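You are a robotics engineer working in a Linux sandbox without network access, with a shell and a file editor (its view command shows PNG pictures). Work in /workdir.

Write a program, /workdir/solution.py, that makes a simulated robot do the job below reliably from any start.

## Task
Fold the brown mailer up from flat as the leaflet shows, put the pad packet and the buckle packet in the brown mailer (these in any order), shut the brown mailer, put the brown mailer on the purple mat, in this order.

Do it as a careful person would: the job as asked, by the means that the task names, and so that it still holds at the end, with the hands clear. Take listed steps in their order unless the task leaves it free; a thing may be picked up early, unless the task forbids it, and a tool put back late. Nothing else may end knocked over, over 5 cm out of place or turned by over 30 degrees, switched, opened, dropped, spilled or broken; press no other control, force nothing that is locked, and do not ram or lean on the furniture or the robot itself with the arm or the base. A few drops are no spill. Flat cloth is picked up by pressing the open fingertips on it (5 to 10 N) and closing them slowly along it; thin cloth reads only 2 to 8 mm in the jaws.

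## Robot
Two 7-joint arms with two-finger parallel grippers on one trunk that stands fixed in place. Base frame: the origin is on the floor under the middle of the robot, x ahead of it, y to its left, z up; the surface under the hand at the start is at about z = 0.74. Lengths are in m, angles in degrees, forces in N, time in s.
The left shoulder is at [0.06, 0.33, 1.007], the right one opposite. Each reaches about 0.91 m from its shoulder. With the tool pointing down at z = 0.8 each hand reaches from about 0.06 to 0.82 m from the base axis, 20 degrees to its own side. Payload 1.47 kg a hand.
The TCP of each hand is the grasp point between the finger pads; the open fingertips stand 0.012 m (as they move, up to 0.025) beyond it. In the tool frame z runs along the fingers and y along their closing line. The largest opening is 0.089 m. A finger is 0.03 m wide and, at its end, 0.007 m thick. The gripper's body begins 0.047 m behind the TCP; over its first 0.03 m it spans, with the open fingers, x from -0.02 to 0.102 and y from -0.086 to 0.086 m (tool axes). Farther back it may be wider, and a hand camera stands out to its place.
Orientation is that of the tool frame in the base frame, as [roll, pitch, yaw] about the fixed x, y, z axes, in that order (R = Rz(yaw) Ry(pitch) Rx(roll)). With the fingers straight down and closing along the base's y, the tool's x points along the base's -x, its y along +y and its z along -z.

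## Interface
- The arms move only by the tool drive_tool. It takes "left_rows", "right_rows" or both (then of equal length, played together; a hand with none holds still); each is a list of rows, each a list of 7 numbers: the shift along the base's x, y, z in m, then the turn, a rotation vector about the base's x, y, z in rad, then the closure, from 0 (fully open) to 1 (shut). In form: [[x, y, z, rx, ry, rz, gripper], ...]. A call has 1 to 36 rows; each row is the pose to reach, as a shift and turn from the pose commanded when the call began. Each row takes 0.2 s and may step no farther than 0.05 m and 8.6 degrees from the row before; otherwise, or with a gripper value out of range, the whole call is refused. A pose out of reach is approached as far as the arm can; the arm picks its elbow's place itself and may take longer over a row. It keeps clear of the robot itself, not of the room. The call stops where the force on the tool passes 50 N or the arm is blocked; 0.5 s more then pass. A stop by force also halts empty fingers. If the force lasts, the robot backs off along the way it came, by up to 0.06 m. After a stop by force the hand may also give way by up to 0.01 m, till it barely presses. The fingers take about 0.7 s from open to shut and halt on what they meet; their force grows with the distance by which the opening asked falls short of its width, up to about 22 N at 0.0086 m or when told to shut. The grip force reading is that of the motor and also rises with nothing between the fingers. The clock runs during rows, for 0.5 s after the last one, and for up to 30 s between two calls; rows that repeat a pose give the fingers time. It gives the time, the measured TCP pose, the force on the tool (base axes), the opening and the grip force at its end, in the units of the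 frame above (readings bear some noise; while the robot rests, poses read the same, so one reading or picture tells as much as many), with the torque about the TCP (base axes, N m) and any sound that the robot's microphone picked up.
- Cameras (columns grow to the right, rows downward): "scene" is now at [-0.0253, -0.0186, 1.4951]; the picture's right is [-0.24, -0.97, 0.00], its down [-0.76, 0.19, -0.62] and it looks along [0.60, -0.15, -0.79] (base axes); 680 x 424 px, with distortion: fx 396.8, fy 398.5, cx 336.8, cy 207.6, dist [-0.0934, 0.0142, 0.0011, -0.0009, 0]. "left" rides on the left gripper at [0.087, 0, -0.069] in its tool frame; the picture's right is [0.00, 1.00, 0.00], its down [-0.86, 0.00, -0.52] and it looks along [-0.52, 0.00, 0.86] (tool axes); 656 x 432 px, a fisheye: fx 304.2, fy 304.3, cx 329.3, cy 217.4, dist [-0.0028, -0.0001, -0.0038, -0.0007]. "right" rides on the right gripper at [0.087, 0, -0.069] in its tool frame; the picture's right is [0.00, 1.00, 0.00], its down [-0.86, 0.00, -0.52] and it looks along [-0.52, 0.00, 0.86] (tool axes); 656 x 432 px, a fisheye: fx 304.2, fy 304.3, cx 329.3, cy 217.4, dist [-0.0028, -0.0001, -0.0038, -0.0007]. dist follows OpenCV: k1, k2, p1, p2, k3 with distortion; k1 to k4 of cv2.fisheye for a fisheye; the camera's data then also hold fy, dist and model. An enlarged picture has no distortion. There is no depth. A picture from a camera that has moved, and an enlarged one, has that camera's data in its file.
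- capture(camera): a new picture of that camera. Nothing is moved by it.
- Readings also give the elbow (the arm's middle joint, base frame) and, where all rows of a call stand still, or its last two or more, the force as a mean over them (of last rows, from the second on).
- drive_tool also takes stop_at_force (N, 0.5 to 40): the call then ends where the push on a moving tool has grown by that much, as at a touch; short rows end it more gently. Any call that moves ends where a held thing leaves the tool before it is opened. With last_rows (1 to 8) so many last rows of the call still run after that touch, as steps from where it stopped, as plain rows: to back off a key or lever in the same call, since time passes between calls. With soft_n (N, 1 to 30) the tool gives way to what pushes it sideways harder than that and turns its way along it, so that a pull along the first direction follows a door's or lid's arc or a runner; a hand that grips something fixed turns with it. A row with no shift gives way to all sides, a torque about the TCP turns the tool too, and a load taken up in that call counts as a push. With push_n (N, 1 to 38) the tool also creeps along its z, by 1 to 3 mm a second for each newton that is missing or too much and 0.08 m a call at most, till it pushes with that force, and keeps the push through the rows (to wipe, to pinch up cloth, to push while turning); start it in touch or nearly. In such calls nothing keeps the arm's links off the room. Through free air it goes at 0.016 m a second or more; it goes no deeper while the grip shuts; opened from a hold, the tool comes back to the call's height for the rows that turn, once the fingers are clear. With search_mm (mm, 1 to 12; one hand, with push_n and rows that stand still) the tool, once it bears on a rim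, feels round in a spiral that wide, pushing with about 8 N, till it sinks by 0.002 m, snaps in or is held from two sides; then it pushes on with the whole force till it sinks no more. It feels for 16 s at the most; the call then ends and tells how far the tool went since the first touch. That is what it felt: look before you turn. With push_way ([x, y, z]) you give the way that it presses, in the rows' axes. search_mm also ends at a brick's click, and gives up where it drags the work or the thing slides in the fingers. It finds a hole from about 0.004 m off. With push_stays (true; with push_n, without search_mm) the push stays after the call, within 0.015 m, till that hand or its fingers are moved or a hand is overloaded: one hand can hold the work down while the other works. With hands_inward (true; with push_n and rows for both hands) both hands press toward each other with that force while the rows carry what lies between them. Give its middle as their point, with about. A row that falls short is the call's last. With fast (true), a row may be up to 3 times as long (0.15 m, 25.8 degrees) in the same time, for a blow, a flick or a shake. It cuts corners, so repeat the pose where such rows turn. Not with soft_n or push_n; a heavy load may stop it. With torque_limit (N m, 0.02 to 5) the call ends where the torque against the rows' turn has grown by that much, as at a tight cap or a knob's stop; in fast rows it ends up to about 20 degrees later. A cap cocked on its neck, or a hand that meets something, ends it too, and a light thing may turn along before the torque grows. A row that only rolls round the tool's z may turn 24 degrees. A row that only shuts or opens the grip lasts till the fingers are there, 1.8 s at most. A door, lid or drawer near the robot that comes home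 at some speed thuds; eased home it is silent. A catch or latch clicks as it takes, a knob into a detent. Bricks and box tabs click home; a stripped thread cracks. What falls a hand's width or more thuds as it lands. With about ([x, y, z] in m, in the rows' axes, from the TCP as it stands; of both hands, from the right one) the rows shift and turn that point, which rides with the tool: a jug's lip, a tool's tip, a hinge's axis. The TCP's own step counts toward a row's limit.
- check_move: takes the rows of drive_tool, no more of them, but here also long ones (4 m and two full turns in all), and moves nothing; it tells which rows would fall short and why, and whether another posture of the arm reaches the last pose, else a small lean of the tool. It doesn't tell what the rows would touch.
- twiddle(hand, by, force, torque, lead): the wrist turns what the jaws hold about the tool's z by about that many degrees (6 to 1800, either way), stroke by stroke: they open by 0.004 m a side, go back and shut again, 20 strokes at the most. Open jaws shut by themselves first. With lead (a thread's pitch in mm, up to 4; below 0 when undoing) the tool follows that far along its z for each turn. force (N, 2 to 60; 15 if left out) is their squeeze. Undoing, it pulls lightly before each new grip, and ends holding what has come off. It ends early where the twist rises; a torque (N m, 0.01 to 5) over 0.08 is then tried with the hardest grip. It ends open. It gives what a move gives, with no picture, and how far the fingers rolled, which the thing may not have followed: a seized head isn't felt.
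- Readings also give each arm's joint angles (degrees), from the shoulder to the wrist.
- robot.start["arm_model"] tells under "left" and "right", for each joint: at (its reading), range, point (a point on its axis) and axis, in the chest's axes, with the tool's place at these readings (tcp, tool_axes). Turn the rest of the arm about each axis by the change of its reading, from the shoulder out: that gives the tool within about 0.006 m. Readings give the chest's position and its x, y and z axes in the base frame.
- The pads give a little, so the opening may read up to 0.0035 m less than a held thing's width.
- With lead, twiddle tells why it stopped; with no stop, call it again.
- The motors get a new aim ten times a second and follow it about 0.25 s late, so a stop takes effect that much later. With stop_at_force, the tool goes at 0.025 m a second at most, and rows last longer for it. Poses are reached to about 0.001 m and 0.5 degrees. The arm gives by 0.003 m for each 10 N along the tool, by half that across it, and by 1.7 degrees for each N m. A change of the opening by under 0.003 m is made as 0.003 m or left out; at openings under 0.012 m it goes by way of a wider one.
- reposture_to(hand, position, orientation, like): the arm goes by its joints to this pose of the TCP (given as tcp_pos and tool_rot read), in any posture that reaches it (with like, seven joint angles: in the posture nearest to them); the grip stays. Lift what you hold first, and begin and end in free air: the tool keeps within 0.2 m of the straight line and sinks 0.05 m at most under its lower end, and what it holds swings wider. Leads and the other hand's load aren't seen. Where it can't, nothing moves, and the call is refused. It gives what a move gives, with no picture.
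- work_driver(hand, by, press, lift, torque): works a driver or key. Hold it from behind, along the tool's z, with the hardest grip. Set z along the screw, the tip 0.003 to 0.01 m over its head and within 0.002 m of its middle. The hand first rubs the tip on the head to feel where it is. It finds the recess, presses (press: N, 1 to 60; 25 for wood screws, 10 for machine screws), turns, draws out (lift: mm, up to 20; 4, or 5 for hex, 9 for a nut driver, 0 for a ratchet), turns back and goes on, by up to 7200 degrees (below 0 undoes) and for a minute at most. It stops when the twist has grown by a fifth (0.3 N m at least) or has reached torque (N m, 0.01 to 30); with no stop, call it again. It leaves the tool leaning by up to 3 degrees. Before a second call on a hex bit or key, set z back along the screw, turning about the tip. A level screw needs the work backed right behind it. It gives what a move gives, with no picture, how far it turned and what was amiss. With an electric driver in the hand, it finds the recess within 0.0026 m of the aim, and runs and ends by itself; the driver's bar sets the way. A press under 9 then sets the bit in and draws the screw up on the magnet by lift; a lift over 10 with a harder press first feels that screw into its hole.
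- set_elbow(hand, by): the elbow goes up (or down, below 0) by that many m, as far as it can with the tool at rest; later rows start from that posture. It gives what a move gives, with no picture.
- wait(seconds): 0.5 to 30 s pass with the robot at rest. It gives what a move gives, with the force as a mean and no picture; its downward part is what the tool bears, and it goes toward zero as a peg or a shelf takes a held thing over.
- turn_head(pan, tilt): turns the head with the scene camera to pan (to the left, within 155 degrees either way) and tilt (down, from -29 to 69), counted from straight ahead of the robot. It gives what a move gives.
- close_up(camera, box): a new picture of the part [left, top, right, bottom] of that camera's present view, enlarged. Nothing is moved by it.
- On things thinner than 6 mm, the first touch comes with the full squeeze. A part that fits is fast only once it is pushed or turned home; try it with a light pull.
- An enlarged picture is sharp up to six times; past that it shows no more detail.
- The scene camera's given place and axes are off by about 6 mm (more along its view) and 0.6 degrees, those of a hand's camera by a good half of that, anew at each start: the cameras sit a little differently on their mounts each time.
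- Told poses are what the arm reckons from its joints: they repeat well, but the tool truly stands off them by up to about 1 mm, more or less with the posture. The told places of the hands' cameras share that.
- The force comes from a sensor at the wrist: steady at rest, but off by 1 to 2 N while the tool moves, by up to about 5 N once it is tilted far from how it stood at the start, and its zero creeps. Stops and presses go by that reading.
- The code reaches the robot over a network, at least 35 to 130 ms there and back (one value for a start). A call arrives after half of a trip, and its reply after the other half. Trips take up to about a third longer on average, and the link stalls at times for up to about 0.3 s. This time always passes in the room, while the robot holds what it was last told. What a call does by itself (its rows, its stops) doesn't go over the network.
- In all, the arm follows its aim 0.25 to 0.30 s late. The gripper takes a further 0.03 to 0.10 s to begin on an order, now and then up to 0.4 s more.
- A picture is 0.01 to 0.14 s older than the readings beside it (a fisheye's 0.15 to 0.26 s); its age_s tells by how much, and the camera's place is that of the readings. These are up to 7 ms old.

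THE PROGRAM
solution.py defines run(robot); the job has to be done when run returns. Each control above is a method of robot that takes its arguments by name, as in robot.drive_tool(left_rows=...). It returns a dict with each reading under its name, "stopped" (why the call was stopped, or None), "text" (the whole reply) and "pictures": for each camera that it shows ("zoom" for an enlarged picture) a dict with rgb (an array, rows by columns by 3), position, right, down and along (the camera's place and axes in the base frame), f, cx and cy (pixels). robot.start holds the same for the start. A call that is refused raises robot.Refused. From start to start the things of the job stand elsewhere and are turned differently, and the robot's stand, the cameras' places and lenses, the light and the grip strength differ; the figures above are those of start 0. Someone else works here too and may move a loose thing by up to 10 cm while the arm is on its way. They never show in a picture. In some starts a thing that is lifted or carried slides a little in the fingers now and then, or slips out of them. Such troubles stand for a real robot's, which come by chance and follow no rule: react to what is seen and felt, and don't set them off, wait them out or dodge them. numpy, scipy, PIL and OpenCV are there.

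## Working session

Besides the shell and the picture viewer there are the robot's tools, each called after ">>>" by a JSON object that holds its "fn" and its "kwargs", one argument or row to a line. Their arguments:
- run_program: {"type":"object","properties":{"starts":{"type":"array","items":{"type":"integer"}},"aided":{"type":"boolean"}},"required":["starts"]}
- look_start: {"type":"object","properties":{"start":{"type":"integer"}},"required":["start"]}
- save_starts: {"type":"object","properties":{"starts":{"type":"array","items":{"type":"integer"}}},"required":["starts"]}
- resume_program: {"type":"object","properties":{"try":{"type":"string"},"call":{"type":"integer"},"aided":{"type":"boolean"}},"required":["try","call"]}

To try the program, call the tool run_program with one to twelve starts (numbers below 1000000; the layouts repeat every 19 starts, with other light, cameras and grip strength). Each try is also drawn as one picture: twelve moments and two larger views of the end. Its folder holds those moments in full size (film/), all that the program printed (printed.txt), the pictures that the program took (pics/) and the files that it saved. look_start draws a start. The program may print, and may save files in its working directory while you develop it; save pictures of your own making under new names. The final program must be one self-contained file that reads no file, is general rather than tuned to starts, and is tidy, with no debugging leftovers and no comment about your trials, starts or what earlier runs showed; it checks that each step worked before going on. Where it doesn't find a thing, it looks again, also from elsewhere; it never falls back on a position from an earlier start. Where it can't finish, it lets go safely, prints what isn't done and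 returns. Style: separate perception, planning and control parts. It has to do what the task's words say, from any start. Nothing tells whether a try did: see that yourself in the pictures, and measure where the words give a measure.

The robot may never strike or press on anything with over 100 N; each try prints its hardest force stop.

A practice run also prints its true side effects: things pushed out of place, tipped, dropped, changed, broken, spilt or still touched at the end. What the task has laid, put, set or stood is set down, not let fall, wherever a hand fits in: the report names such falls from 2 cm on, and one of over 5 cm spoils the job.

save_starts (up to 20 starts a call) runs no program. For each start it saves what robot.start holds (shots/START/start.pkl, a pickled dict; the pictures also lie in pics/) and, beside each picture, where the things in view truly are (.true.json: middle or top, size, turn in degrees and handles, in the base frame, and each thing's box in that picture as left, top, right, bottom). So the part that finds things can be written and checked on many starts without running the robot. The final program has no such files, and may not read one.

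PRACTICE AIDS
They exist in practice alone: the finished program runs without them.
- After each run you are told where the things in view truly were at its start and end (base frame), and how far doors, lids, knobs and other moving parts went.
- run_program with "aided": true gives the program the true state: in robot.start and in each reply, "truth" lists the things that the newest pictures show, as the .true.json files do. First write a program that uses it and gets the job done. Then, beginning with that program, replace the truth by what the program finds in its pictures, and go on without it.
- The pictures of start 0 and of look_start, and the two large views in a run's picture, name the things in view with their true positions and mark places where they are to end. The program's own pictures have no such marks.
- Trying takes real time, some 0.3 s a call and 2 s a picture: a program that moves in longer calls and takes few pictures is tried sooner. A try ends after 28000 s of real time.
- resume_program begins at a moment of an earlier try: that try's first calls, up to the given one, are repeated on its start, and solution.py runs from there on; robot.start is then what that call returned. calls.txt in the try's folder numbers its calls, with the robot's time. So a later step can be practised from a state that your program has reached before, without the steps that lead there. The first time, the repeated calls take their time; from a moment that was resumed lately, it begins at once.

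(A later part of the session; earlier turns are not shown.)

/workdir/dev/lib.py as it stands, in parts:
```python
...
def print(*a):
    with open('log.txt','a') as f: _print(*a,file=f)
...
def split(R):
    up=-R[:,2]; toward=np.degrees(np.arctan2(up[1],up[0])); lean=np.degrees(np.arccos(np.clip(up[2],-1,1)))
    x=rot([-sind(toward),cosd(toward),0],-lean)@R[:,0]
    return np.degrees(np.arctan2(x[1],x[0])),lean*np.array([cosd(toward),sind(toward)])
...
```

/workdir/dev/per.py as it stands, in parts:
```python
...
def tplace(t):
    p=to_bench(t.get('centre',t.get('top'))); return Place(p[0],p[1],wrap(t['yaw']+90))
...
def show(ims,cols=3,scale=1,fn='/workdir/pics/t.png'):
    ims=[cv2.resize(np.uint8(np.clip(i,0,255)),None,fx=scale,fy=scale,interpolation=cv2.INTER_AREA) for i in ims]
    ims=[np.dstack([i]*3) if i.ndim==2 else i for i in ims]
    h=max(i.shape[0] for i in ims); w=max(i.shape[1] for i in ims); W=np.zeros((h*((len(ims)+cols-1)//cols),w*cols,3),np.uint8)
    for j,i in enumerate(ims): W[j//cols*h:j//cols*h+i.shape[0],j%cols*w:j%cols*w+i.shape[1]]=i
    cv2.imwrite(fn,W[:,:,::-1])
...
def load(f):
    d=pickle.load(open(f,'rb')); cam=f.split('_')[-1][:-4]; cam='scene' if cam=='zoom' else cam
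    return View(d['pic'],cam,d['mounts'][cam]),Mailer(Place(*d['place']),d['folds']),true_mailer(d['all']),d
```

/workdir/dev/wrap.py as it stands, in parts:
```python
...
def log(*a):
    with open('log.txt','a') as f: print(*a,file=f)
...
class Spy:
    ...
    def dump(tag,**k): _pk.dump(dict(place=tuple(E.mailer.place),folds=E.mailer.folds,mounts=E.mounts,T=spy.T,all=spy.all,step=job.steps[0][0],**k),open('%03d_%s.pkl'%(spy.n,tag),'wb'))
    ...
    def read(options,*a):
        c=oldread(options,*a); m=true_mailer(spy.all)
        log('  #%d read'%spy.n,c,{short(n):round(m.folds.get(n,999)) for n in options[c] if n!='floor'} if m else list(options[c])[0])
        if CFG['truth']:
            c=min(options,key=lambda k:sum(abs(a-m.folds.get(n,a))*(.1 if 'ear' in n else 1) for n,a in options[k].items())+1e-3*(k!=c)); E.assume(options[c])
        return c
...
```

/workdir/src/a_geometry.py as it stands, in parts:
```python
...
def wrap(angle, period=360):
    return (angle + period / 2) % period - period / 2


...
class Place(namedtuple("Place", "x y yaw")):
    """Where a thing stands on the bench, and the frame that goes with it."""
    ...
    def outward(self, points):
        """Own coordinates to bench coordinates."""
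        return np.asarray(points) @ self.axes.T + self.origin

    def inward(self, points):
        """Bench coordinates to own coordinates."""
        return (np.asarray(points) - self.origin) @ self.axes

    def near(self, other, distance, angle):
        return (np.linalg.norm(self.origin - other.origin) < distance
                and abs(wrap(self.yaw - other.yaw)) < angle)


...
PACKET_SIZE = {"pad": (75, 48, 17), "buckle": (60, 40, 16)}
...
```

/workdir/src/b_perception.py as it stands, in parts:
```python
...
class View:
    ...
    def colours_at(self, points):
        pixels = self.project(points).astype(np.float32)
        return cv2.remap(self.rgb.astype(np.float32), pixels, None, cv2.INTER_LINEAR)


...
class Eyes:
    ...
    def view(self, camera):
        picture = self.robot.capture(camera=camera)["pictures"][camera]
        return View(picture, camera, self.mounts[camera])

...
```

```bash
cd /workdir && sed -n 1,78p src/b_perception.py && sed -n 196,228p src/b_perception.py && sed -n 325,527p src/b_perception.py; grep -n "packet" runs/073_start91/log.txt | head -30; cat dev/per.py
```

```text
# ================================================================================================
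# Perception
# ================================================================================================

CARD_WARMTH = 0.77  # log(red / blue) of the card less that of the table
CLEAR_EDGES = 0.55
MOUNT_SPREAD = {"scene": (6, 6, 10, 0.6, 0.6, 0.6), "left": (4, 4, 5, 0.4, 0.4, 0.4),
                "right": (4, 4, 5, 0.4, 0.4, 0.4)}


def tints(rgb):
    """Warmth and greenness of an image: log ratios that light and shade leave alone."""
    red, green, blue = np.moveaxis(np.log(rgb.astype(np.float32) + 4), -1, 0)
    return red - blue, green - (red + blue) / 2


def packet_colours(warmth, green):
    """Where each packet's colour shows, given tints less those of the table."""
    return {"pad": (warmth < -0.35) & (green < 0.2), "buckle": (green > 0.15) & (warmth > -0.1)}


def sample(image, pixels, outside=0.0):
    return ndimage.map_coordinates(image, [pixels[..., 1], pixels[..., 0]], order=1, cval=outside)


def disc(radius):
    return cv2.getStructuringElement(cv2.MORPH_ELLIPSE, (2 * radius + 1,) * 2)


def blobs(mask):
    """Connected parts of a mask, largest first."""
    labels, count = ndimage.label(mask)
    areas = np.bincount(labels.ravel(), minlength=count + 1)[1:]
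    return [labels == index + 1 for index in np.argsort(-areas)[:20]]


class View:
    """A picture with its camera. `mount` corrects the camera's told place and axes."""

    def __init__(self, picture, camera, mount):
        self.picture, self.camera, self.rgb = picture, camera, picture["rgb"]
        self.told_eye = to_bench(picture["position"])
        self.told_axes = np.array([picture[k] for k in ("right", "down", "along")]) @ BENCH_AXES
        self.warmth, self.green = tints(cv2.GaussianBlur(self.rgb.astype(np.float32), (0, 0), 0.7))
        self.remount(mount)

    def remount(self, mount):
        self.eye = self.told_eye + mount[:3] @ self.told_axes
        self.axes = turn(mount[3:], 1) @ self.told_axes

    def project(self, points):
        lens = self.picture
        x, y, z = np.moveaxis((points - self.eye) @ self.axes.T, -1, 0)
        if lens.get("model") == "fisheye":
            radius = np.hypot(x, y) + 1e-9
            angle = np.minimum(np.arctan2(radius, z), 1.5)
            scale = angle * np.polyval([*lens["dist"][::-1], 1], angle ** 2) / radius
            u, v = x * scale, y * scale
        else:
            u, v = x / np.maximum(z, 1), y / np.maximum(z, 1)
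            if lens.get("dist") is not None:
                k1, k2, p1, p2, k3 = lens["dist"]
                r2 = u * u + v * v
                scale = np.polyval([k3, k2, k1, 1], r2)
                u, v = (u * scale + 2 * p1 * u * v + p2 * (r2 + 2 * u * u),
                        v * scale + 2 * p2 * u * v + p1 * (r2 + 2 * v * v))
        return np.stack([lens["f"] * u + lens["cx"],
                         lens.get("fy", lens["f"]) * v + lens["cy"]], -1)

    def onto_table(self, points):
        """Where the lines of sight through the points meet the table."""
        rays = points - self.eye
        return self.eye - rays * self.eye[2] / rays[..., 2:]

    def colours_at(self, points):
        pixels = self.project(points).astype(np.float32)
        return cv2.remap(self.rgb.astype(np.float32), pixels, None, cv2.INTER_LINEAR)

        return ndimage.binary_fill_holes(mask)

    def packets(self):
        """Rough centres of the packets in sight, by name. Glare can wash a packet's colour out."""
        colours = packet_colours(self.warmth, self.green)
        ground = cv2.medianBlur(np.uint8(np.clip(self.light, 0, 255)), 61)
        bright = ~self.card & (self.light > 1.2 * ground)
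        marks = self.table & (colours["pad"] | colours["buckle"] | bright)
        mat = ndimage.binary_fill_holes(self.purple)
        marks &= ~ndimage.binary_dilation(self.leaflet | mat, disc(4))
        patches = [blob for blob in blobs(ndimage.binary_closing(marks, disc(5)))
                   if 700 < blob.sum() * self.CELL ** 2 < 13000 and self._lies_free(blob)]
        seeds = {}
        for name, colour in colours.items():
            counts = [(patch & colour).sum() for patch in patches]
            if max(counts, default=0) > 12:
                index = np.argmax(counts)
                seeds[name] = index, self.centre_of(patches[index] & colour)
        taken = [index for index, _ in seeds.values()]
        spare = [index for index in range(len(patches)) if index not in taken]
        for name, index in zip([name for name in colours if name not in seeds], spare):
            seeds[name] = index, self.centre_of(patches[index])
        apart = [np.linalg.norm(self.points - seed, axis=-1) for _, seed in seeds.values()]
        return {name: self.centre_of(patches[index] & (distance <= np.min(apart, 0)))
                for (name, (index, _)), distance in zip(seeds.items(), apart)}

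    def _lies_free(self, blob):
        """Whether a patch is compact and has bare table round much of it, unlike part of an arm."""
        grown = ndimage.binary_dilation(blob, disc(4))
        rim = ndimage.binary_dilation(grown, disc(2)) & ~grown
        return (self.bare[rim].mean() > 0.4 and self.table[rim].mean() > 0.75
                and ndimage.binary_erosion(ndimage.binary_fill_holes(blob), disc(4)).any())

def fit_packet(view, name, near, reach=30):
    """Fit the edges of a packet that lies level near a point. Gives its place and their clarity."""
    length, width, height = PACKET_SIZE[name]
    half = reach + length // 2 + height + 4
    u, v = np.meshgrid(*[np.arange(-half, half + 1.0)] * 2)
    patch = np.stack([u, v, np.full_like(u, height)], -1)

    def best_at(yaw):
        frame = Place(near[0], near[1], yaw)
        eye = frame.inward(view.eye)
        image = cv2.GaussianBlur(np.log(view.colours_at(frame.outward(patch)) + 10), (0, 0), 1)
        lines = []
        for axis, apart, run in ((0, width, length), (1, length, width)):
            slope = ndimage.uniform_filter1d(np.gradient(image, axis=axis), 5, axis=1 - axis)
            edge = np.tanh(np.linalg.norm(slope, axis=-1) / 0.12)
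            line = ndimage.uniform_filter1d(edge, run - 2, axis=1 - axis)
            for way in (1, -1):
                flank = max(0, (way * eye[1 - axis] - apart / 2) * height / eye[2])
                lines += [np.roll(line, -round(way * (apart / 2 + extra) + 0.1), axis)
                          for extra in (0, flank)]
        score = np.prod(lines, 0).clip(0) ** (1 / len(lines)) * (np.hypot(u, v) <= reach)
        x, y, _ = frame.outward(patch.reshape(-1, 3)[score.argmax()])
        return score.max(), Place(x, y, wrap(yaw, 180))

    rough = max(map(best_at, range(0, 180, 5)))[1]
    score, place = max(best_at(rough.yaw + change) for change in range(-3, 4))
    return place, score


class Evidence:
    """Weighs shapes of the mailer against a view, by its silhouette and its dark cut edges."""

    def __init__(self, view, mailer, leaflet=()):
        self.view = view
        inside = self._silhouette(mailer)
        around = (cv2.dilate(inside, disc(45)) > inside) & (view.rgb.max(-1) > 70)
        table = around & (view.warmth <= np.median(view.warmth[around]))
        warmth, green = (tint - np.median(tint[table]) for tint in (view.warmth, view.green))
        self.colours = {name: ndimage.binary_opening(mask, disc(2))
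                        for name, mask in packet_colours(warmth, green).items()}
        self.card = warmth > CARD_WARMTH - 0.15
        self.bare = (warmth < 0.15) & ~ndimage.binary_dilation(self.colours["pad"], disc(8))
        light = cv2.GaussianBlur(np.log(view.rgb.astype(np.float32).mean(-1) + 4), (0, 0), 0.7)
        self.paper = (self._hull(leaflet) > 0) & (warmth < CARD_WARMTH - 0.25)
        self.paper &= light > np.median(light[table])
        dark = cv2.morphologyEx(light, cv2.MORPH_BLACKHAT, disc(4))
        self.dashes = cv2.GaussianBlur(np.minimum(dark, 0.5), (0, 0), 1.5)

    def _silhouette(self, mailer):
        return CARD.silhouette(mailer, self.view.project, self.view.warmth.shape)

    def _hull(self, points):
        mask = np.zeros(self.view.warmth.shape, np.uint8)
        if len(points):
            cv2.fillConvexPoly(mask, cv2.convexHull(np.int32(self.view.project(points))), 1)
        return mask

    def misfit(self, mailer):
        """The share of the silhouette that shows table, or that card spills over."""
        inside = self._silhouette(mailer)
        around = cv2.dilate(inside, disc(15)) > inside
        return (self.bare[inside > 0].sum() + self.card[around].sum()) / max(inside.sum(), 1)

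    def overlap(self, mailer):
        """The card in the silhouette less all else in it, in pixels."""
        return (2 * self.card[self._silhouette(mailer) > 0].astype(int) - 1).sum()

    def score(self, mailer):
        inside = self._silhouette(mailer) > 0
        point, along, outward, _ = CARD.edges(mailer)
        facing = CARD.is_cut & ((outward * unit(self.view.eye - point)).sum(1) > 0.3)
        facing[facing] = ~CARD.hidden(mailer, (point + 2 * outward)[facing], self.view.eye)
        dashes = np.mean([sample(self.dashes, self.view.project((point + k * along)[facing]))
                          for k in (-1.7, 0, 1.7)], 0)
        covered = int(self.card[inside].sum()) - int((self.bare | self.paper)[inside].sum())
        return covered / 400 + (dashes - 0.08).sum()

    def holds(self, mailer, name):
        """Whether a packet shows in the tray's opening, and next to none of it on the rim."""
        opening = self._hull(mailer.place.outward([(x, y, 58) for x, y in PANELS["floor"].outline]))
        inside, beside = (self.colours[name][part].sum()
                          for part in (opening > 0, cv2.dilate(opening, disc(12)) > opening))
        return inside > max(0.005 * opening.sum(), 10 * beside)


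class Eyes:
    """Takes the pictures and keeps track of the mailer and of the cameras' true mounts."""

    HEAD_POSES = ((0, 52), (20, 58), (-20, 58), (0, 44))

    def __init__(self, robot):
        self.robot = robot
        self.mounts = {camera: np.zeros(6) for camera in MOUNT_SPREAD}
        self.mailer = Mailer(USUAL_PLACE, dict.fromkeys(list(PANELS)[1:], 0))
        self.plan = self.evidence = None

    def view(self, camera):
        picture = self.robot.capture(camera=camera)["pictures"][camera]
        return View(picture, camera, self.mounts[camera])

    def zoom(self, points, margin=45):
        """An enlarged scene view of the points."""
        scene = self.plan.view
        pixels = scene.project(np.concatenate([points + margin * way for way in (X, -X, Y, -Y)]))
        size = np.array(scene.rgb.shape[1::-1])
        half = size / 2 * min(1, (np.ptp(pixels, axis=0) / size).max())
        middle = np.clip((pixels.min(0) + pixels.max(0)) / 2, half, size - half)
        box = np.r_[middle - half, middle + half].round().astype(int).tolist()
        picture = self.robot.close_up(camera="scene", box=box)["pictures"]["zoom"]
        return View(picture, "scene", self.mounts["scene"])

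    def survey(self):
        self.plan = Plan(self.view("scene"))
        return self.plan

    def search(self, finder):
        """Apply a finder to the bench's plan, turning the head until it gives something."""
        found = finder(self.survey())
        if found is None:
            for pan, tilt in self.HEAD_POSES[1:]:
                self.robot.turn_head(pan=pan, tilt=tilt)
                found = finder(self.survey())
                if found is not None:
                    break
            self.face_bench()
            self.survey()
        return found

    def face_bench(self):
        pan, tilt = self.HEAD_POSES[0]
        self.robot.turn_head(pan=pan, tilt=tilt)

    def _slack(self):
        return {name: 1 if abs(angle) < 5 else 15 if "ear" in name else 4
                for name, angle in self.mailer.folds.items() if name != "floor"}

    def find_mailer(self, plan):
        """Look for the mailer all over the bench. Gives its place, or None.

        Once its lid is down it looks the same from behind, so it is then taken not to have turned.
        """
        most = 78 if self.mailer.folds.get("lid", 0) > 20 else 180
        rough = plan.mailer(self.mailer, wrap(self.mailer.place.yaw + np.arange(-most, most, 6)))
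        rough = plan.mailer(rough, rough.place.yaw + np.arange(-8, 9, 2))
        fitted, _ = fit_mailer([plan.view], rough, self._slack(), reaches=(5, 3))
        if Evidence(plan.view, fitted).misfit(fitted) > 0.3:
            return None
        self.mailer = Mailer(fitted.place, self.mailer.folds)
        return fitted.place

    def find_packet(self, plan, name):
        """A packet's place, or None."""
        near = plan.packets().get(name)
        if near is None:
            return None
        place, clarity = fit_packet(self.zoom(near[None], margin=90), name, near)
        return place if clarity > CLEAR_EDGES - 0.1 else None

    def inspect(self):
        """Take a close look at where the mailer is thought to be."""
        corners = [(x, y, 0) for x in (-170, 170) for y in (-80, 150)]
        points = np.r_[CARD.edges(self.mailer)[0], self.mailer.place.outward(corners)]
        self.evidence = Evidence(self.zoom(points), self.mailer, self.plan.leaflet_points)

    def track(self):
        """Refine the mailer's place from the last close look. Tells whether it was there."""
        fitted, seen = fit_mailer([self.evidence.view], self.mailer, self._slack())
        if seen < 0.2 or self.evidence.misfit(fitted) > 0.12:
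            return False
        self.mailer = Mailer(fitted.place, self.mailer.folds)
        return True

    def assume(self, folds):
        self.mailer = self.mailer.folded(folds)

    def read(self, options):
        """Choose among named sets of folds by the last close look."""
        choice = max(options, key=lambda key: self.evidence.score(self.mailer.folded(options[key])))
        self.assume(options[choice])
        return choice

    def read_fold(self, name, low, high, step):
        return self.read({angle: {name: angle} for angle in range(low, high + 1, step)})

    def read_lid(self, camera):
        """The lid's angle, from the mailer's outline in a side view."""
        look = Evidence(self.view(camera), self.mailer)
        options = [{"lid": lid, "tuck": tuck} for tuck, lowest in ((88, 90), (50, 81))
                   for lid in range(lowest, 20, -3)]
        self.assume(max(options, key=lambda folds: look.overlap(self.mailer.folded(folds))))
        return self.mailer.folds["lid"]

    def calibrate(self, hand_views):
        """Find how the cameras truly sit, from their views of the flat blank."""
        self.inspect()
        mounts = dict(self.mounts)
        fitted, seen = fit_mailer([self.evidence.view, *hand_views], self.mailer, {}, mounts,
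                                  reaches=(30, 16, 8, 4, 3))
        if seen > 0.4:
            self.mailer, self.mounts = fitted, mounts
        return seen > 0.4


7:  #25 packet pad scene 0.83 err 1.0,-0.4,0.0
8:  #28 packet pad left 0.53 err 5.8,-2.4,1.0
9:  #28 HITCH the pad packet is not where it was
10:  #33 packet pad scene 0.83 err 1.0,-0.7,-1.0
11:  #36 packet pad left 0.52 err 6.8,-2.7,2.0
12:  #36 HITCH the pad packet is not where it was
13:  #41 packet pad scene 0.82 err 0.8,-0.7,0.0
14:  #44 packet pad left 0.50 err 4.7,-1.6,-2.0
15:  #44 HITCH the pad packet is not where it was
16:  #49 packet pad scene 0.83 err 0.8,-0.8,0.0
17:  #52 packet pad left 0.52 err 6.5,-2.8,2.0
18:  #52 HITCH the pad packet is not where it was
19:  #57 packet pad scene 0.82 err 0.8,-0.7,0.0
20:  #60 packet pad left 0.52 err 6.5,-2.8,2.0
21:  #60 HITCH the pad packet is not where it was
22:GIVEUP the pad packet is not where it was
import pickle,json,glob,time,sys
for f in ('a_geometry','b_perception'): exec(open(f'/workdir/src/{f}.py').read())
np.set_printoptions(precision=1,suppress=True,linewidth=200)
def tplace(t):
    p=to_bench(t.get('centre',t.get('top'))); return Place(p[0],p[1],wrap(t['yaw']+90))
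def pd(a,b,per=360): return 'None' if a is None else '(%.1f %.1f %.1f)'%(a.x-b.x,a.y-b.y,wrap(a.yaw-b.yaw,per))
def overlay(view,m,im=None,col=(255,255,0)):
    im=view.rgb.copy() if im is None else im
    p=CARD.edges(m)[0]; vis=~CARD.hidden(m,p,view.eye)
    for u,v in view.project(p[vis]):
        if 0<=u<im.shape[1]-1 and 0<=v<im.shape[0]-1: im[int(round(v)),int(round(u))]=col; im[int(round(v)),int(round(u))-1]=col
    return im
def show(ims,cols=3,scale=1,fn='/workdir/pics/t.png'):
    ims=[cv2.resize(np.uint8(np.clip(i,0,255)),None,fx=scale,fy=scale,interpolation=cv2.INTER_AREA) for i in ims]
    ims=[np.dstack([i]*3) if i.ndim==2 else i for i in ims]
    h=max(i.shape[0] for i in ims); w=max(i.shape[1] for i in ims); W=np.zeros((h*((len(ims)+cols-1)//cols),w*cols,3),np.uint8)
    for j,i in enumerate(ims): W[j//cols*h:j//cols*h+i.shape[0],j%cols*w:j%cols*w+i.shape[1]]=i
    cv2.imwrite(fn,W[:,:,::-1])
def shot(k):
    s=pickle.load(open(f'/workdir/shots/{k}/start.pkl','rb')); T={}
    for f in glob.glob(f'/workdir/shots/{k}/pics/*.true.json'): T.update({t['name']:t for t in json.load(open(f))['things']})
    return s,T
_w=open('/workdir/dev/wrap.py').read(); exec(_w[_w.index('TN={'):_w.index('class Spy')])
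def load(f):
    d=pickle.load(open(f,'rb')); cam=f.split('_')[-1][:-4]; cam='scene' if cam=='zoom' else cam
    return View(d['pic'],cam,d['mounts'][cam]),Mailer(Place(*d['place']),d['folds']),true_mailer(d['all']),d
```

```bash
cd /workdir && ls runs/073_start88/*_left.pkl runs/073_start91/*_left.pkl; cat > /tmp/a.py <<'EOF'
exec(open('/workdir/dev/per.py').read())
ims=[]
for f in ['runs/073_start88/300_left.pkl','runs/073_start88/319_left.pkl','runs/073_start91/028_left.pkl','runs/073_start88/283_left.pkl']:
    v,M,T,d=load(f); ims.append(v.rgb)
show(ims,2)
EOF
python /tmp/a.py
```

```text
runs/073_start88/009_left.pkl
runs/073_start88/013_left.pkl
runs/073_start88/042_left.pkl
runs/073_start88/046_left.pkl
runs/073_start88/283_left.pkl
runs/073_start88/300_left.pkl
runs/073_start88/310_left.pkl
runs/073_start88/319_left.pkl
runs/073_start88/328_left.pkl
runs/073_start88/337_left.pkl
runs/073_start91/009_left.pkl
runs/073_start91/013_left.pkl
runs/073_start91/028_left.pkl
runs/073_start91/036_left.pkl
runs/073_start91/044_left.pkl
runs/073_start91/052_left.pkl
runs/073_start91/060_left.pkl
```

View /workdir/pics/t.png

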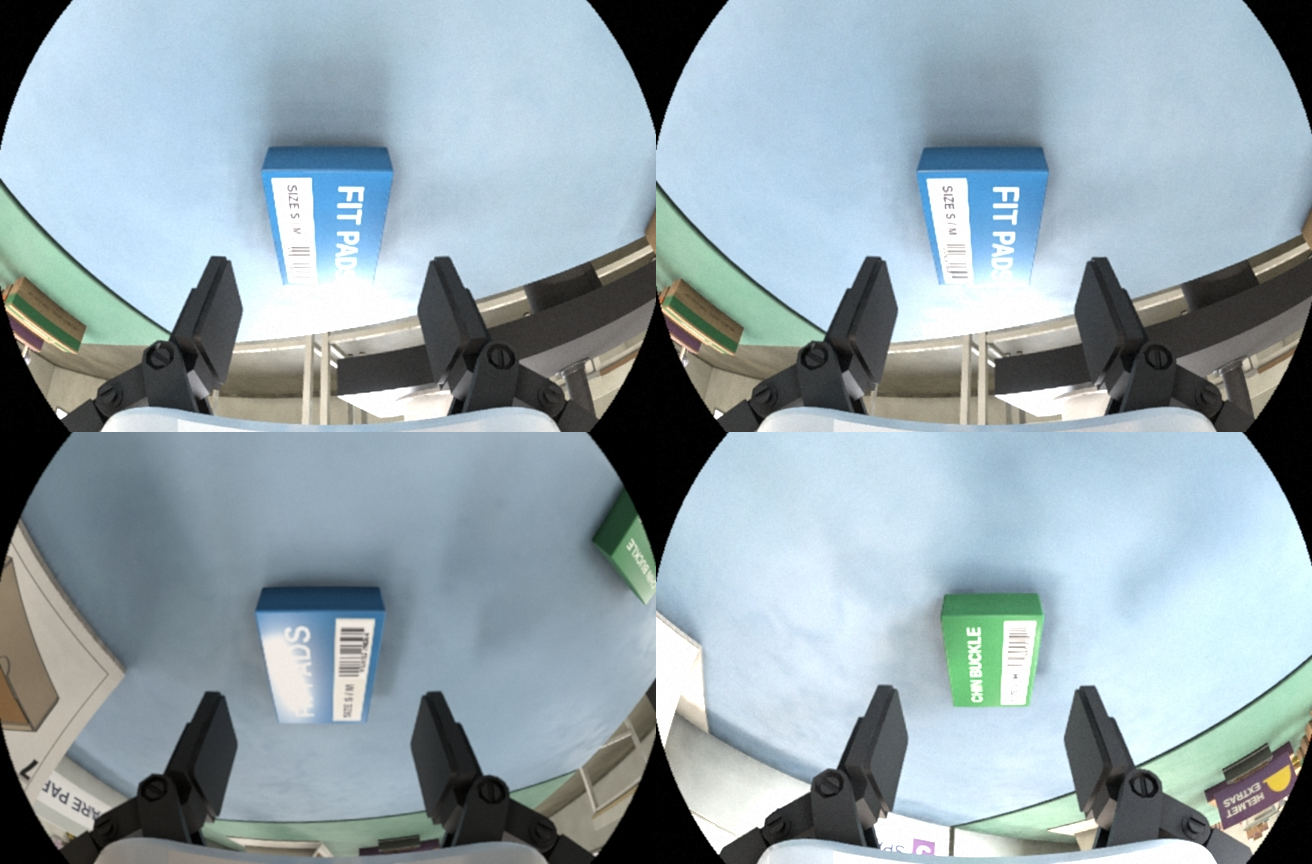

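```bash
cd /workdir && cat > dev/pk3.py <<'EOF'
exec(open('/workdir/dev/per.py').read())
import re,os
rng=np.random.default_rng(0)
rows=[]
def fit2(view,name,near,reach,yaws):
    length, width, height = PACKET_SIZE[name]
    half = reach + length // 2 + height + 4
    u, v = np.meshgrid(*[np.arange(-half, half + 1.0)] * 2)
    patch = np.stack([u, v, np.full_like(u, height)], -1)
    def best_at(yaw):
        frame = Place(near[0], near[1], yaw)
        eye = frame.inward(view.eye)
        image = cv2.GaussianBlur(np.log(view.colours_at(frame.outward(patch)) + 10), (0, 0), 1)
        lines = []
        for axis, apart, run in ((0, width, length), (1, length, width)):
            slope = ndimage.uniform_filter1d(np.gradient(image, axis=axis), 5, axis=1 - axis)
            edge = np.tanh(np.linalg.norm(slope, axis=-1) / 0.12)
            line = ndimage.uniform_filter1d(edge, run - 2, axis=1 - axis)
            for way in (1, -1):
                flank = max(0, (way * eye[1 - axis] - apart / 2) * height / eye[2])
                lines += [np.roll(line, -round(way * (apart / 2 + extra) + 0.1), axis) for extra in (0, flank)]
        score = np.prod(lines, 0).clip(0) ** (1 / len(lines)) * (np.hypot(u, v) <= reach)
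        x, y, _ = frame.outward(patch.reshape(-1, 3)[score.argmax()])
        return score.max(), Place(x, y, wrap(yaw, 180))
    return max(map(best_at,yaws))
for r in sorted(glob.glob('runs/06[5-9]_*')+glob.glob('runs/07*')):
    if not os.path.exists(r+'/log.txt'): continue
    prev=None
    for l in open(r+'/log.txt'):
        m=re.match(r'\s+#(\d+) packet (\w+) (\w+) ([\d.]+) err (\S+)',l)
        if not m: continue
        e=np.array(m[5].split(','),float)
        if m[3]=='scene': prev=e; continue
        f='%s/%03d_left.pkl'%(r,int(m[1]))
        if not os.path.exists(f) or prev is None: continue
        v,M,T,d=load(f); t=tplace(d['all'][m[2]+' packet'])
        g=Place(*(np.array(t)+prev))
        s,p=fit2(v,m[2],g,4,g.yaw+np.arange(-2,3))
        wrong=[]
        for dist in (10,14,20,30,45):
            a=rng.uniform(0,6.28); g2=Place(g.x+dist*np.cos(a),g.y+dist*np.sin(a),g.yaw)
            wrong.append(fit2(v,m[2],g2,4,g.yaw+np.arange(-2,3,2))[0])
        rows.append((f,m[2],float(m[4]),e,prev,s,np.array([p.x-t.x,p.y-t.y,wrap(p.yaw-t.yaw,180)]),wrong))
pickle.dump(rows,open('/tmp/pk3.pkl','wb'))
print(len(rows))
for r in rows:
    if r[2]<0.66 or np.hypot(*r[3][:2])>2.5 or np.hypot(*r[4][:2])>4: print(r[0][5:-9],r[1],'glob %.2f'%r[2],r[3],'scene',r[4],'near %.2f'%r[5],r[6],'wrong',' '.join('%.2f'%w for w in r[7]))
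W=np.array([r[7] for r in rows]); G=np.array([r[2] for r in rows])
np.set_printoptions(precision=2)
print(W.max(0),np.percentile(W,90,axis=0),(W/G[:,None]).max(0),np.percentile(W/G[:,None],95,axis=0))
EOF
time python dev/pk3.py; grep -n "def choose_grasp" -B32 -A75 src/c_planning.py
```

```text
245
065_start0/022 buckle glob 0.87 [-2.7  2.7  0. ] scene [ 1.9 -2.7  1. ] near 0.77 [-0.9 -0.4 -1. ] wrong 0.26 0.35 0.53 0.31 0.29
065_start13/010 pad glob 0.71 [-0.7  3.6 -1. ] scene [ 4.8 -4.6  1. ] near 0.41 [ 5.3 -0.6  3. ] wrong 0.39 0.48 0.26 0.26 0.23
065_start13/022 buckle glob 0.85 [-5.   1.3  0. ] scene [ 3.9 -6.4  0. ] near 0.64 [ 0.8 -6.9 -1. ] wrong 0.52 0.22 0.21 0.23 0.20
065_start13/249 buckle glob 0.94 [-0.2 -1.5 -2. ] scene [  7.1 -13.5  -2. ] near 0.71 [  5.2 -10.    0. ] wrong 0.34 0.48 0.14 0.10 0.09
065_start14/010 buckle glob 0.92 [-0.5 -0.3 -1. ] scene [-11.2 -12.3   0. ] near 0.30 [-8.7 -9.2 -2. ] wrong 0.23 0.16 0.90 0.09 0.12
065_start15/010 pad glob 0.84 [3.2 0.3 1. ] scene [-0.2 -1.1 -2. ] near 0.84 [3.2 0.2 0. ] wrong 0.68 0.38 0.48 0.20 0.20
065_start15/022 buckle glob 0.89 [0.5 3.5 0. ] scene [-2.   1.6 -1. ] near 0.89 [0.5 3.6 0. ] wrong 0.64 0.32 0.22 0.18 0.10
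065_start3/010 buckle glob 0.86 [ 2.   1.8 -1. ] scene [-4.  -9.2  1. ] near 0.31 [ -0.6 -10.5   2. ] wrong 0.20 0.33 0.13 0.20 0.12
065_start8/010 pad glob 0.74 [0.1 3.7 1. ] scene [ -0.7 -10.4   0. ] near 0.33 [ 1.  -7.2  1. ] wrong 0.19 0.28 0.26 0.41 0.22
065_start8/022 buckle glob 0.84 [ 1.9  3.3 -1. ] scene [ -1.1 -10.7  -1. ] near 0.27 [-4.3 -8.3 -1. ] wrong 0.19 0.25 0.21 0.20 0.18
067_start0/022 buckle glob 0.87 [-1.7  2.5 -1. ] scene [ 1.8 -2.9  1. ] near 0.62 [-1.  -0.6 -1. ] wrong 0.61 0.48 0.36 0.43 0.30
067_start12/329 pad glob 0.83 [-21.3 -24.4   2. ] scene [ 0.1 -2.4  0. ] near 0.20 [-3.  -4.3  1. ] wrong 0.41 0.47 0.16 0.40 0.00
067_start13/010 pad glob 0.73 [-0.   3.3  0. ] scene [ 5.6 -4.8  0. ] near 0.39 [ 8.8 -3.2  2. ] wrong 0.75 0.35 0.34 0.21 0.13
067_start13/022 buckle glob 0.85 [-5.   1.7  1. ] scene [ 4.4 -6.6  0. ] near 0.64 [ 1.3 -7.1 -2. ] wrong 0.62 0.29 0.21 0.36 0.22
067_start13/245 buckle glob 0.94 [ 1.1 -0.5 -1. ] scene [  7.8 -12.8  -2. ] near 0.72 [ 5.8 -9.3  0. ] wrong 0.29 0.35 0.22 0.24 0.11
067_start16/010 buckle glob 0.80 [ 0.4  3.3 -1. ] scene [-5.  10.7 -1. ] near 0.62 [-4.2  7.2 -3. ] wrong 0.35 0.52 0.31 0.49 0.16
067_start2/010 pad glob 0.68 [2.5 1.8 1. ] scene [4.2 0.4 0. ] near 0.68 [2.4 1.8 1. ] wrong 0.61 0.14 0.36 0.20 0.21
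067_start3/010 buckle glob 0.86 [ 1.7  2.5 -2. ] scene [-4.  -9.2  1. ] near 0.29 [-0.4 -9.2 -1. ] wrong 0.85 0.23 0.19 0.37 0.10
067_start8/010 pad glob 0.74 [0.2 3.7 0. ] scene [ -0.9 -10.4   0. ] near 0.33 [ 0.9 -7.3  0. ] wrong 0.20 0.52 0.29 0.37 0.23
067_start8/022 buckle glob 0.81 [1.7 3.2 0. ] scene [ -1.1 -10.9  -1. ] near 0.26 [-4.3 -8.5 -1. ] wrong 0.23 0.25 0.63 0.16 0.21
067_start8/242 buckle glob 0.78 [1.9 1.7 0. ] scene [0.8 0.1 0. ] near 0.78 [2.  1.7 0. ] wrong 0.30 0.29 0.16 0.42 0.17
067_start8/258 pad glob 0.77 [1.4 2.7 0. ] scene [0.5 0.6 0. ] near 0.79 [1.4 1.7 0. ] wrong 0.32 0.51 0.24 0.39 0.20
068_start38/010 pad glob 0.46 [  4.7 -23.8   1. ] scene [8.8 8.7 0. ] near 0.22 [ 6.5  6.  -2. ] wrong 0.22 0.28 0.31 0.23 0.22
068_start38/017 pad glob 0.88 [3.4 0.2 0. ] scene [9.1 8.3 0. ] near 0.42 [ 6.8  5.6 -2. ] wrong 0.87 0.86 0.41 0.32 0.23
068_start38/029 buckle glob 0.73 [-1.1  3.  -1. ] scene [ 9.5  7.9 -1. ] near 0.36 [9.2 3.9 1. ] wrong 0.48 0.39 0.19 0.32 0.17
068_start42/010 pad glob 0.76 [ 0.4  1.5 -1. ] scene [-12.   13.4   0. ] near 0.40 [-14.   12.3   1. ] wrong 0.28 0.13 0.27 0.17 0.16
068_start43/010 buckle glob 0.91 [ 1.9 -0.6  0. ] scene [-3.2  6.4  0. ] near 0.47 [0.8 6.5 0. ] wrong 0.67 0.85 0.21 0.25 0.26
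068_start43/259 buckle glob 0.49 [706.  112.9  35. ] scene [717.7  92.7  68. ] near 0.26 [715.3  94.7  68. ] wrong 0.25 0.32 0.34 0.34 0.16
068_start43/267 buckle glob 0.45 [708.8 106.1  49. ] scene [698.4  80.1  36. ] near 0.27 [700.5  83.   34. ] wrong 0.29 0.18 0.16 0.15 0.16
068_start44/010 buckle glob 0.75 [ 0.4  4.1 -3. ] scene [  0.8 -11.2   1. ] near 0.22 [-2.9 -9.6  3. ] wrong 0.16 0.76 0.14 0.18 0.12
068_start49/012 buckle glob 0.75 [-0.2 -1.2  0. ] scene [ 4.8  5.  -2. ] near 0.57 [ 2.2  1.9 -1. ] wrong 0.33 0.57 0.14 0.21 0.31
068_start49/278 pad glob 0.80 [1.2 2.3 0. ] scene [1.2 0.3 0. ] near 0.80 [1.2 2.3 0. ] wrong 0.23 0.32 0.19 0.31 0.17
068_start50/234 pad glob 0.64 [1.4 0.4 0. ] scene [-0.2 -1.   0. ] near 0.64 [1.9 1.4 0. ] wrong 0.44 0.35 0.16 0.32 0.17
068_start56/010 buckle glob 0.62 [4.  0.8 2. ] scene [-5.3 20.9  0. ] near 0.36 [-5.6 17.3  1. ] wrong 0.29 0.13 0.29 0.52 0.08
068_start56/043 pad glob 0.52 [-32.6  92.7 -81. ] scene [-56.5  97.7  14. ] near 0.26 [-54.6  94.2  15. ] wrong 0.17 0.27 0.40 0.12 0.07
068_start56/050 pad glob 0.52 [-32.7  95.  -77. ] scene [-56.4  97.5  14. ] near 0.26 [-54.4  94.   16. ] wrong 0.35 0.21 0.12 0.11 0.21
068_start56/061 pad glob 0.63 [5.8 0.5 0. ] scene [-6.8 22.1  1. ] near 0.43 [-4.5 24.9  3. ] wrong 0.44 0.29 0.32 0.30 0.24
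069_start62/028 pad glob 0.79 [1.1 2.7 0. ] scene [ 2.5 -0.1  1. ] near 0.79 [1.  2.7 0. ] wrong 0.22 0.38 0.36 0.32 0.12
069_start62/359 pad glob 0.80 [1.4 2.5 0. ] scene [0.5 1.4 0. ] near 0.80 [1.3 2.5 0. ] wrong 0.35 0.42 0.30 0.40 0.10
069_start66/304 pad glob 0.77 [-0.5  2.5  1. ] scene [ 0.1 -1.6  1. ] near 0.77 [-0.2  1.6  1. ] wrong 0.29 0.29 0.27 0.28 0.16
070_start60/293 pad glob 0.44 [ 32.4  19.6 -16. ] scene [-1.   1.1 -1. ] near 0.20 [-1.3  4.7 -3. ] wrong 0.16 0.16 0.16 0.10 0.14
070_start63/276 buckle glob 0.84 [2.1 2.  0. ] scene [1.2 0.2 0. ] near 0.84 [2.1 2.  0. ] wrong 0.25 0.31 0.27 0.16 0.19
070_start64/268 buckle glob 0.84 [-2.5  0.7  0. ] scene [-0.4  1.2  0. ] near 0.84 [-2.6  0.7  0. ] wrong 0.41 0.26 0.16 0.20 0.13
070_start64/283 buckle glob 0.85 [-3.8  0.5  1. ] scene [-1.   0.3  1. ] near 0.85 [-3.8  0.5  0. ] wrong 0.52 0.20 0.15 0.46 0.11
070_start65/028 pad glob 0.75 [1.8 2.3 0. ] scene [ 0.  -0.9  0. ] near 0.78 [1.9 1.2 0. ] wrong 0.58 0.20 0.41 0.32 0.22
070_start65/041 buckle glob 0.83 [ 2.   1.6 -1. ] scene [-0.6 -0.2 -2. ] near 0.83 [ 2.   1.6 -1. ] wrong 0.31 0.48 0.40 0.30 0.18
070_start71/028 buckle glob 0.33 [  0.5  45.6 -43. ] scene [ 0.1 -0.2 -1. ] near 0.32 [ 1.3 -3.6 -1. ] wrong 0.30 0.46 0.29 0.18 0.23
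070_start74/301 buckle glob 0.92 [-0.5 -0.6  0. ] scene [  5.2 -13.4   0. ] near 0.64 [  4.8 -10.3   2. ] wrong 0.89 0.77 0.11 0.19 0.14
071_start77/348 pad glob 0.64 [0.8 0.3 0. ] scene [0.8 0.3 0. ] near 0.65 [ 1.2 -1.1  0. ] wrong 0.52 0.47 0.31 0.11 0.10
071_start78/273 buckle glob 0.83 [-0.8  0.7  1. ] scene [-3.3 -2.5 -3. ] near 0.80 [-1.5  0.1 -1. ] wrong 0.32 0.25 0.20 0.23 0.17
071_start78/286 buckle glob 0.82 [ 0.1 -0.5  2. ] scene [-3.6 -2.2  0. ] near 0.81 [-0.4  0.3  1. ] wrong 0.52 0.32 0.33 0.24 0.19
071_start79/325 pad glob 0.55 [-22.9 -29.5  -5. ] scene [-0.3 -0.7  0. ] near 0.29 [-2.8  1.  -2. ] wrong 0.20 0.18 0.15 0.14 0.12
071_start80/282 buckle glob 0.21 [ 52.9  38.2 -20. ] scene [-0.2  2.4 -1. ] near 0.58 [0.6 1.7 1. ] wrong 0.47 0.39 0.43 0.31 0.14
071_start80/292 buckle glob 0.86 [ 1.8  1.8 -1. ] scene [-1.1  1.7 -1. ] near 0.86 [ 1.7  1.8 -1. ] wrong 0.54 0.53 0.38 0.18 0.09
071_start81/028 pad glob 0.84 [1.5 3.  0. ] scene [-1.2  0.5 -1. ] near 0.84 [1.5 2.9 0. ] wrong 0.44 0.32 0.33 0.15 0.13
071_start83/308 buckle glob 0.76 [ 5.5 -1.1  1. ] scene [-0.9 -1.3  0. ] near 0.53 [ 2.5 -2.4 -2. ] wrong 0.42 0.45 0.11 0.23 0.17
071_start83/338 pad glob 0.58 [-3.3  3.8  0. ] scene [-1.9 -1.1  2. ] near 0.55 [-4.   2.3  4. ] wrong 0.36 0.30 0.40 0.17 0.17
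071_start84/028 pad glob 0.33 [-38.6  -1.6   1. ] scene [ 1.4 -0.6  0. ] near 0.71 [-1.5  1.5 -1. ] wrong 0.38 0.37 0.32 0.39 0.19
071_start87/282 buckle glob 0.82 [ 2.5 -0.1  0. ] scene [ 0.  -0.9 -1. ] near 0.81 [ 2.8 -0.6  0. ] wrong 0.44 0.34 0.16 0.22 0.10
073_start100/041 buckle glob 0.85 [-1.5 -0.1  1. ] scene [  2.1 -16.    1. ] near 0.58 [ -0.9 -14.   -1. ] wrong 0.30 0.42 0.16 0.23 0.11
073_start102/316 pad glob 0.82 [0.  2.7 0. ] scene [-0.8  0.  -1. ] near 0.82 [0.  2.7 0. ] wrong 0.36 0.54 0.34 0.25 0.20
073_start103/028 pad glob 0.71 [0.8 2.6 0. ] scene [ 1.  -0.4  0. ] near 0.74 [0.9 1.6 0. ] wrong 0.21 0.43 0.27 0.16 0.11
073_start103/397 buckle glob 0.72 [ 16.4 -20.7   1. ] scene [-0.8 -0.4  1. ] near 0.33 [-3.2 -3.6  0. ] wrong 0.56 0.17 0.23 0.33 0.24
073_start104/291 pad glob 0.77 [0.3 2.7 0. ] scene [-2.1  0.7  0. ] near 0.79 [0.7 1.8 0. ] wrong 0.53 0.37 0.36 0.25 0.39
073_start88/300 pad glob 0.41 [ 0.3  0.8 -2. ] scene [ 0.8 -0.5  0. ] near 0.41 [ 0.7  1.7 -2. ] wrong 0.14 0.12 0.24 0.22 0.17
073_start88/310 pad glob 0.42 [ 0.3  0.7 -1. ] scene [ 0.8 -0.6  0. ] near 0.42 [ 0.7  1.6 -1. ] wrong 0.34 0.08 0.10 0.15 0.15
073_start88/319 pad glob 0.46 [ 5.6 11.4  0. ] scene [ 0.7 -0.6  0. ] near 0.43 [ 0.6  1.6 -2. ] wrong 0.16 0.20 0.25 0.30 0.17
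073_start88/328 pad glob 0.35 [ 0.7  1.6 -1. ] scene [ 0.8 -0.7  0. ] near 0.35 [ 1.1  2.5 -1. ] wrong 0.17 0.31 0.16 0.18 0.16
073_start88/337 pad glob 0.47 [ 0.2  0.6 -1. ] scene [ 0.8 -0.7  0. ] near 0.46 [ 0.7  1.5 -1. ] wrong 0.24 0.25 0.16 0.24 0.17
073_start91/028 pad glob 0.53 [ 5.8 -2.4  1. ] scene [ 1.  -0.4  0. ] near 0.51 [ 2.7 -1.8  0. ] wrong 0.40 0.18 0.18 0.34 0.17
073_start91/036 pad glob 0.52 [ 6.8 -2.7  2. ] scene [ 1.  -0.7 -1. ] near 0.50 [ 3.7 -2.3  0. ] wrong 0.39 0.25 0.18 0.13 0.17
073_start91/044 pad glob 0.50 [ 4.7 -1.6 -2. ] scene [ 0.8 -0.7  0. ] near 0.51 [ 4.7 -1.7 -2. ] wrong 0.26 0.17 0.13 0.33 0.19
073_start91/052 pad glob 0.52 [ 6.5 -2.8  2. ] scene [ 0.8 -0.8  0. ] near 0.50 [ 3.5 -2.4  0. ] wrong 0.21 0.23 0.13 0.22 0.17
073_start91/060 pad glob 0.52 [ 6.5 -2.8  2. ] scene [ 0.8 -0.7  0. ] near 0.51 [ 3.7 -1.4 -1. ] wrong 0.20 0.16 0.28 0.29 0.13
073_start93/377 pad glob 0.79 [-0.2  2.6  1. ] scene [-0.1  0.4 -1. ] near 0.81 [0.3 1.8 1. ] wrong 0.57 0.43 0.25 0.22 0.21
[0.89 0.86 0.9  0.55 0.54] [0.61 0.52 0.43 0.4  0.26] [2.22 1.87 2.03 1.49 0.71] [0.81 0.74 0.63 0.56 0.41]
412-LANE_Y = -25  # so far forward the hand passes clear of the upright lid
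413-PACKET_BERTH = {"pad": (-26, 4, 7), "buckle": (39, 4, -13)}  # x, y, tilt from the side wall
414-
415-
416-class Grasp(namedtuple("Grasp", "camera lean width")):
417-    """A way to hold a packet: the camera's azimuth, the lean toward it, the width in the jaws."""
418-
419-    @property
420-    def opening(self):
421-        return min(self.width + 26, FULL_GAP)
422-
423-    def pose(self, x, y):
424-        axes = aim(self.camera, self.camera, self.lean)
425-        return Pose((x, y, finger_reach(axes, -Z) + 2.5), axes)
426-
427-    def strain(self, x, y):
428-        """Below 1 where the left arm's length and wrist allow this grasp at a spot."""
429-        tip, axes, _ = self.pose(x, y)
430-        back = SHOULDER[LEFT] - tip + 300 * Z
431-        wrist = tip - 272 * axes[:, 2] + 76 * unit(back - axes[:, 2] * (back @ axes[:, 2]))
432-        return max(np.linalg.norm(wrist - SHOULDER[LEFT]) / 615,
433-                   abs(wrap(self.camera - bearing(LEFT, tip))) / 145)
434-
435-    def crowding(self, x, y, tall, low):
436-        """Below 1 where there is room for the camera, knuckles and wrist, and for the fingers."""
437-        tip, axes, _ = self.pose(x, y)
438-        hand = [(95, 0, -108), (0, 70, -75), (0, -70, -75), (-45, 0, -125)]
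439-        fingers = [(a, b * (self.opening / 2 + 4), 0) for a in (-10, 0, 10) for b in (-1, 1)]
440-        return max(needed / (cdist(tip + parts @ axes.T, points).min() + 0.1)
441-                   for needed, parts, points in ((45, hand, tall), (11, fingers, low)))
442-
443-
444:def choose_grasp(name, place, tall, low):
445-    """The grasp with which a packet can go into the tray, or else one that gets at it.
446-
447-    `tall` are points that the hand must keep clear of, `low` points that the fingers must.
448-    """
449-    length, width, _ = PACKET_SIZE[name]
450-    options = [Grasp(place.yaw + swing, lean, size)
451-               for size, swings in ((width, (0, 180)), (length, (90, 270)))
452-               for lean in (GRASP_LEAN, -10, -25, -38)
453-               for swing in sorted(swings, key=lambda s: abs(wrap(place.yaw + s - 40)))]
454-    return min(options, key=lambda grasp: max(
455-        grasp.strain(place.x, place.y), grasp.crowding(place.x, place.y, tall, low), 1))
456-
457-
458-def footprint(name, place):
459-    """Points all over a packet's base."""
460-    length, width, _ = PACKET_SIZE[name]
461-    shares = np.linspace(-0.5, 0.5, 9)
462-    return place.outward([(a * length, b * width, 0) for a in shares for b in shares])
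463-
464-
465-def parking_spot(packet, others, route, table_corners):
466-    """The nearest spot in easy reach of the left hand that is clear of blank and packets."""
467-    low, high = table_corners + [[55], [-55]]
468-    x, y = np.mgrid[low[0]:high[0]:10, low[1]:high[1]:10]
469-    spots = np.stack([x.ravel(), y.ravel(), np.zeros(x.size)], 1)
470-    lack = np.maximum(55 - clearance(spots, route), 0)
471-    lack += np.maximum(abs(reach_to(LEFT, spots) - 500) - 110, 0)
472-    for other in others:
473-        lack += np.maximum(120 - np.linalg.norm(spots - other, axis=1), 0)
474-    return spots[np.argmin(50 * lack + np.linalg.norm(spots - packet, axis=1))]
475-
476-
477-def into_tray(name, start, grasp):
478-    """Path, in the mailer's frame, that takes a held packet from `start` to over its berth."""
479-    (x, y, tilt), lean = PACKET_BERTH[name], grasp.lean
480-    gate = np.array([SWING_X, LANE_Y, start.tip[2]])
481-    path = [start.but(x=min(start.tip[0], SWING_X))]
482-    cameras = np.linspace(wrap(azimuth(start.axes[:, 0]) - 90) + 90, -45, 6)
483-    path += [Pose(tip, aim(camera, camera, lean))
484-             for tip, camera in zip(np.linspace(path[0].tip, gate, 6), cameras)]
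485-    path.append(Pose(gate + 100 * X, aim(-70, -70, lean)))
486-    axes = turn(Y, tilt) @ aim(-90, -90, lean)
487-    berth = Pose((x, y, 2 * HALF_CARD + finger_reach(axes, -Z, grasp.width + 8) + 1.5), axes)
488-    over = [berth.but(-140, -12, 86), berth.but(-85, -4, 86), berth.but(y=-4, z=86),
489-            berth.but(y=0, z=74)]
490-    return path + over, berth
491-
492-
493-# --- Shutting and carrying ----------------------------------------------------------------------
494-
495-LID = Flap(np.array([-40, 51.5, 58.3]), Z, -Y)
496-LID_LENGTH = 99.8
497-CREST_HOLD = pad_at((86.5, 0, 60), aim(-90, 0, 35), 20, X)
498-SIDE_LOOK = Pose((160, 30, 35), aim(-90, 0, 35))
499-
500-
501-def tuck_crease(start):
502-    """Paths that pinch the tuck flap from the right, overbend it and leave it."""
503-    def holding(angle, gap=2):
504-        fold = turn(X, angle)
505-        return Pose((0, 51.5, 158.1) + fold @ (55, 0, 27),
506-                    fold @ aim(0, 0, np.interp(angle, (0, 110), (60, 84))), gap)
507-
508-    come = [holding(0, 70).moved(90, 0, 50), holding(start, 70).backed(100)]
509-    come += [holding(start, gap) for gap in (70, 12, 2, 2, 2)]
510-    bend = [holding(a) for a in np.linspace(start + 8, 128, 16)]
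511-    leave = [holding(a) for a in (115, 100, 85, 75)] + [holding(75, 24)] * 2
512-    return come, bend, leave + [leave[-1].moved(x=120)]
513-
514-
515-def wing_crease(side):
516-    """Paths to a wing of the upright lid, to overbend it and to leave it."""
517-    wing = Flap(np.array([77, 51.5, 112]), X, -Y)
518-
519-    def pushing(angle):
real	0m14.925s
user	0m13.945s
sys	0m0.627s
```

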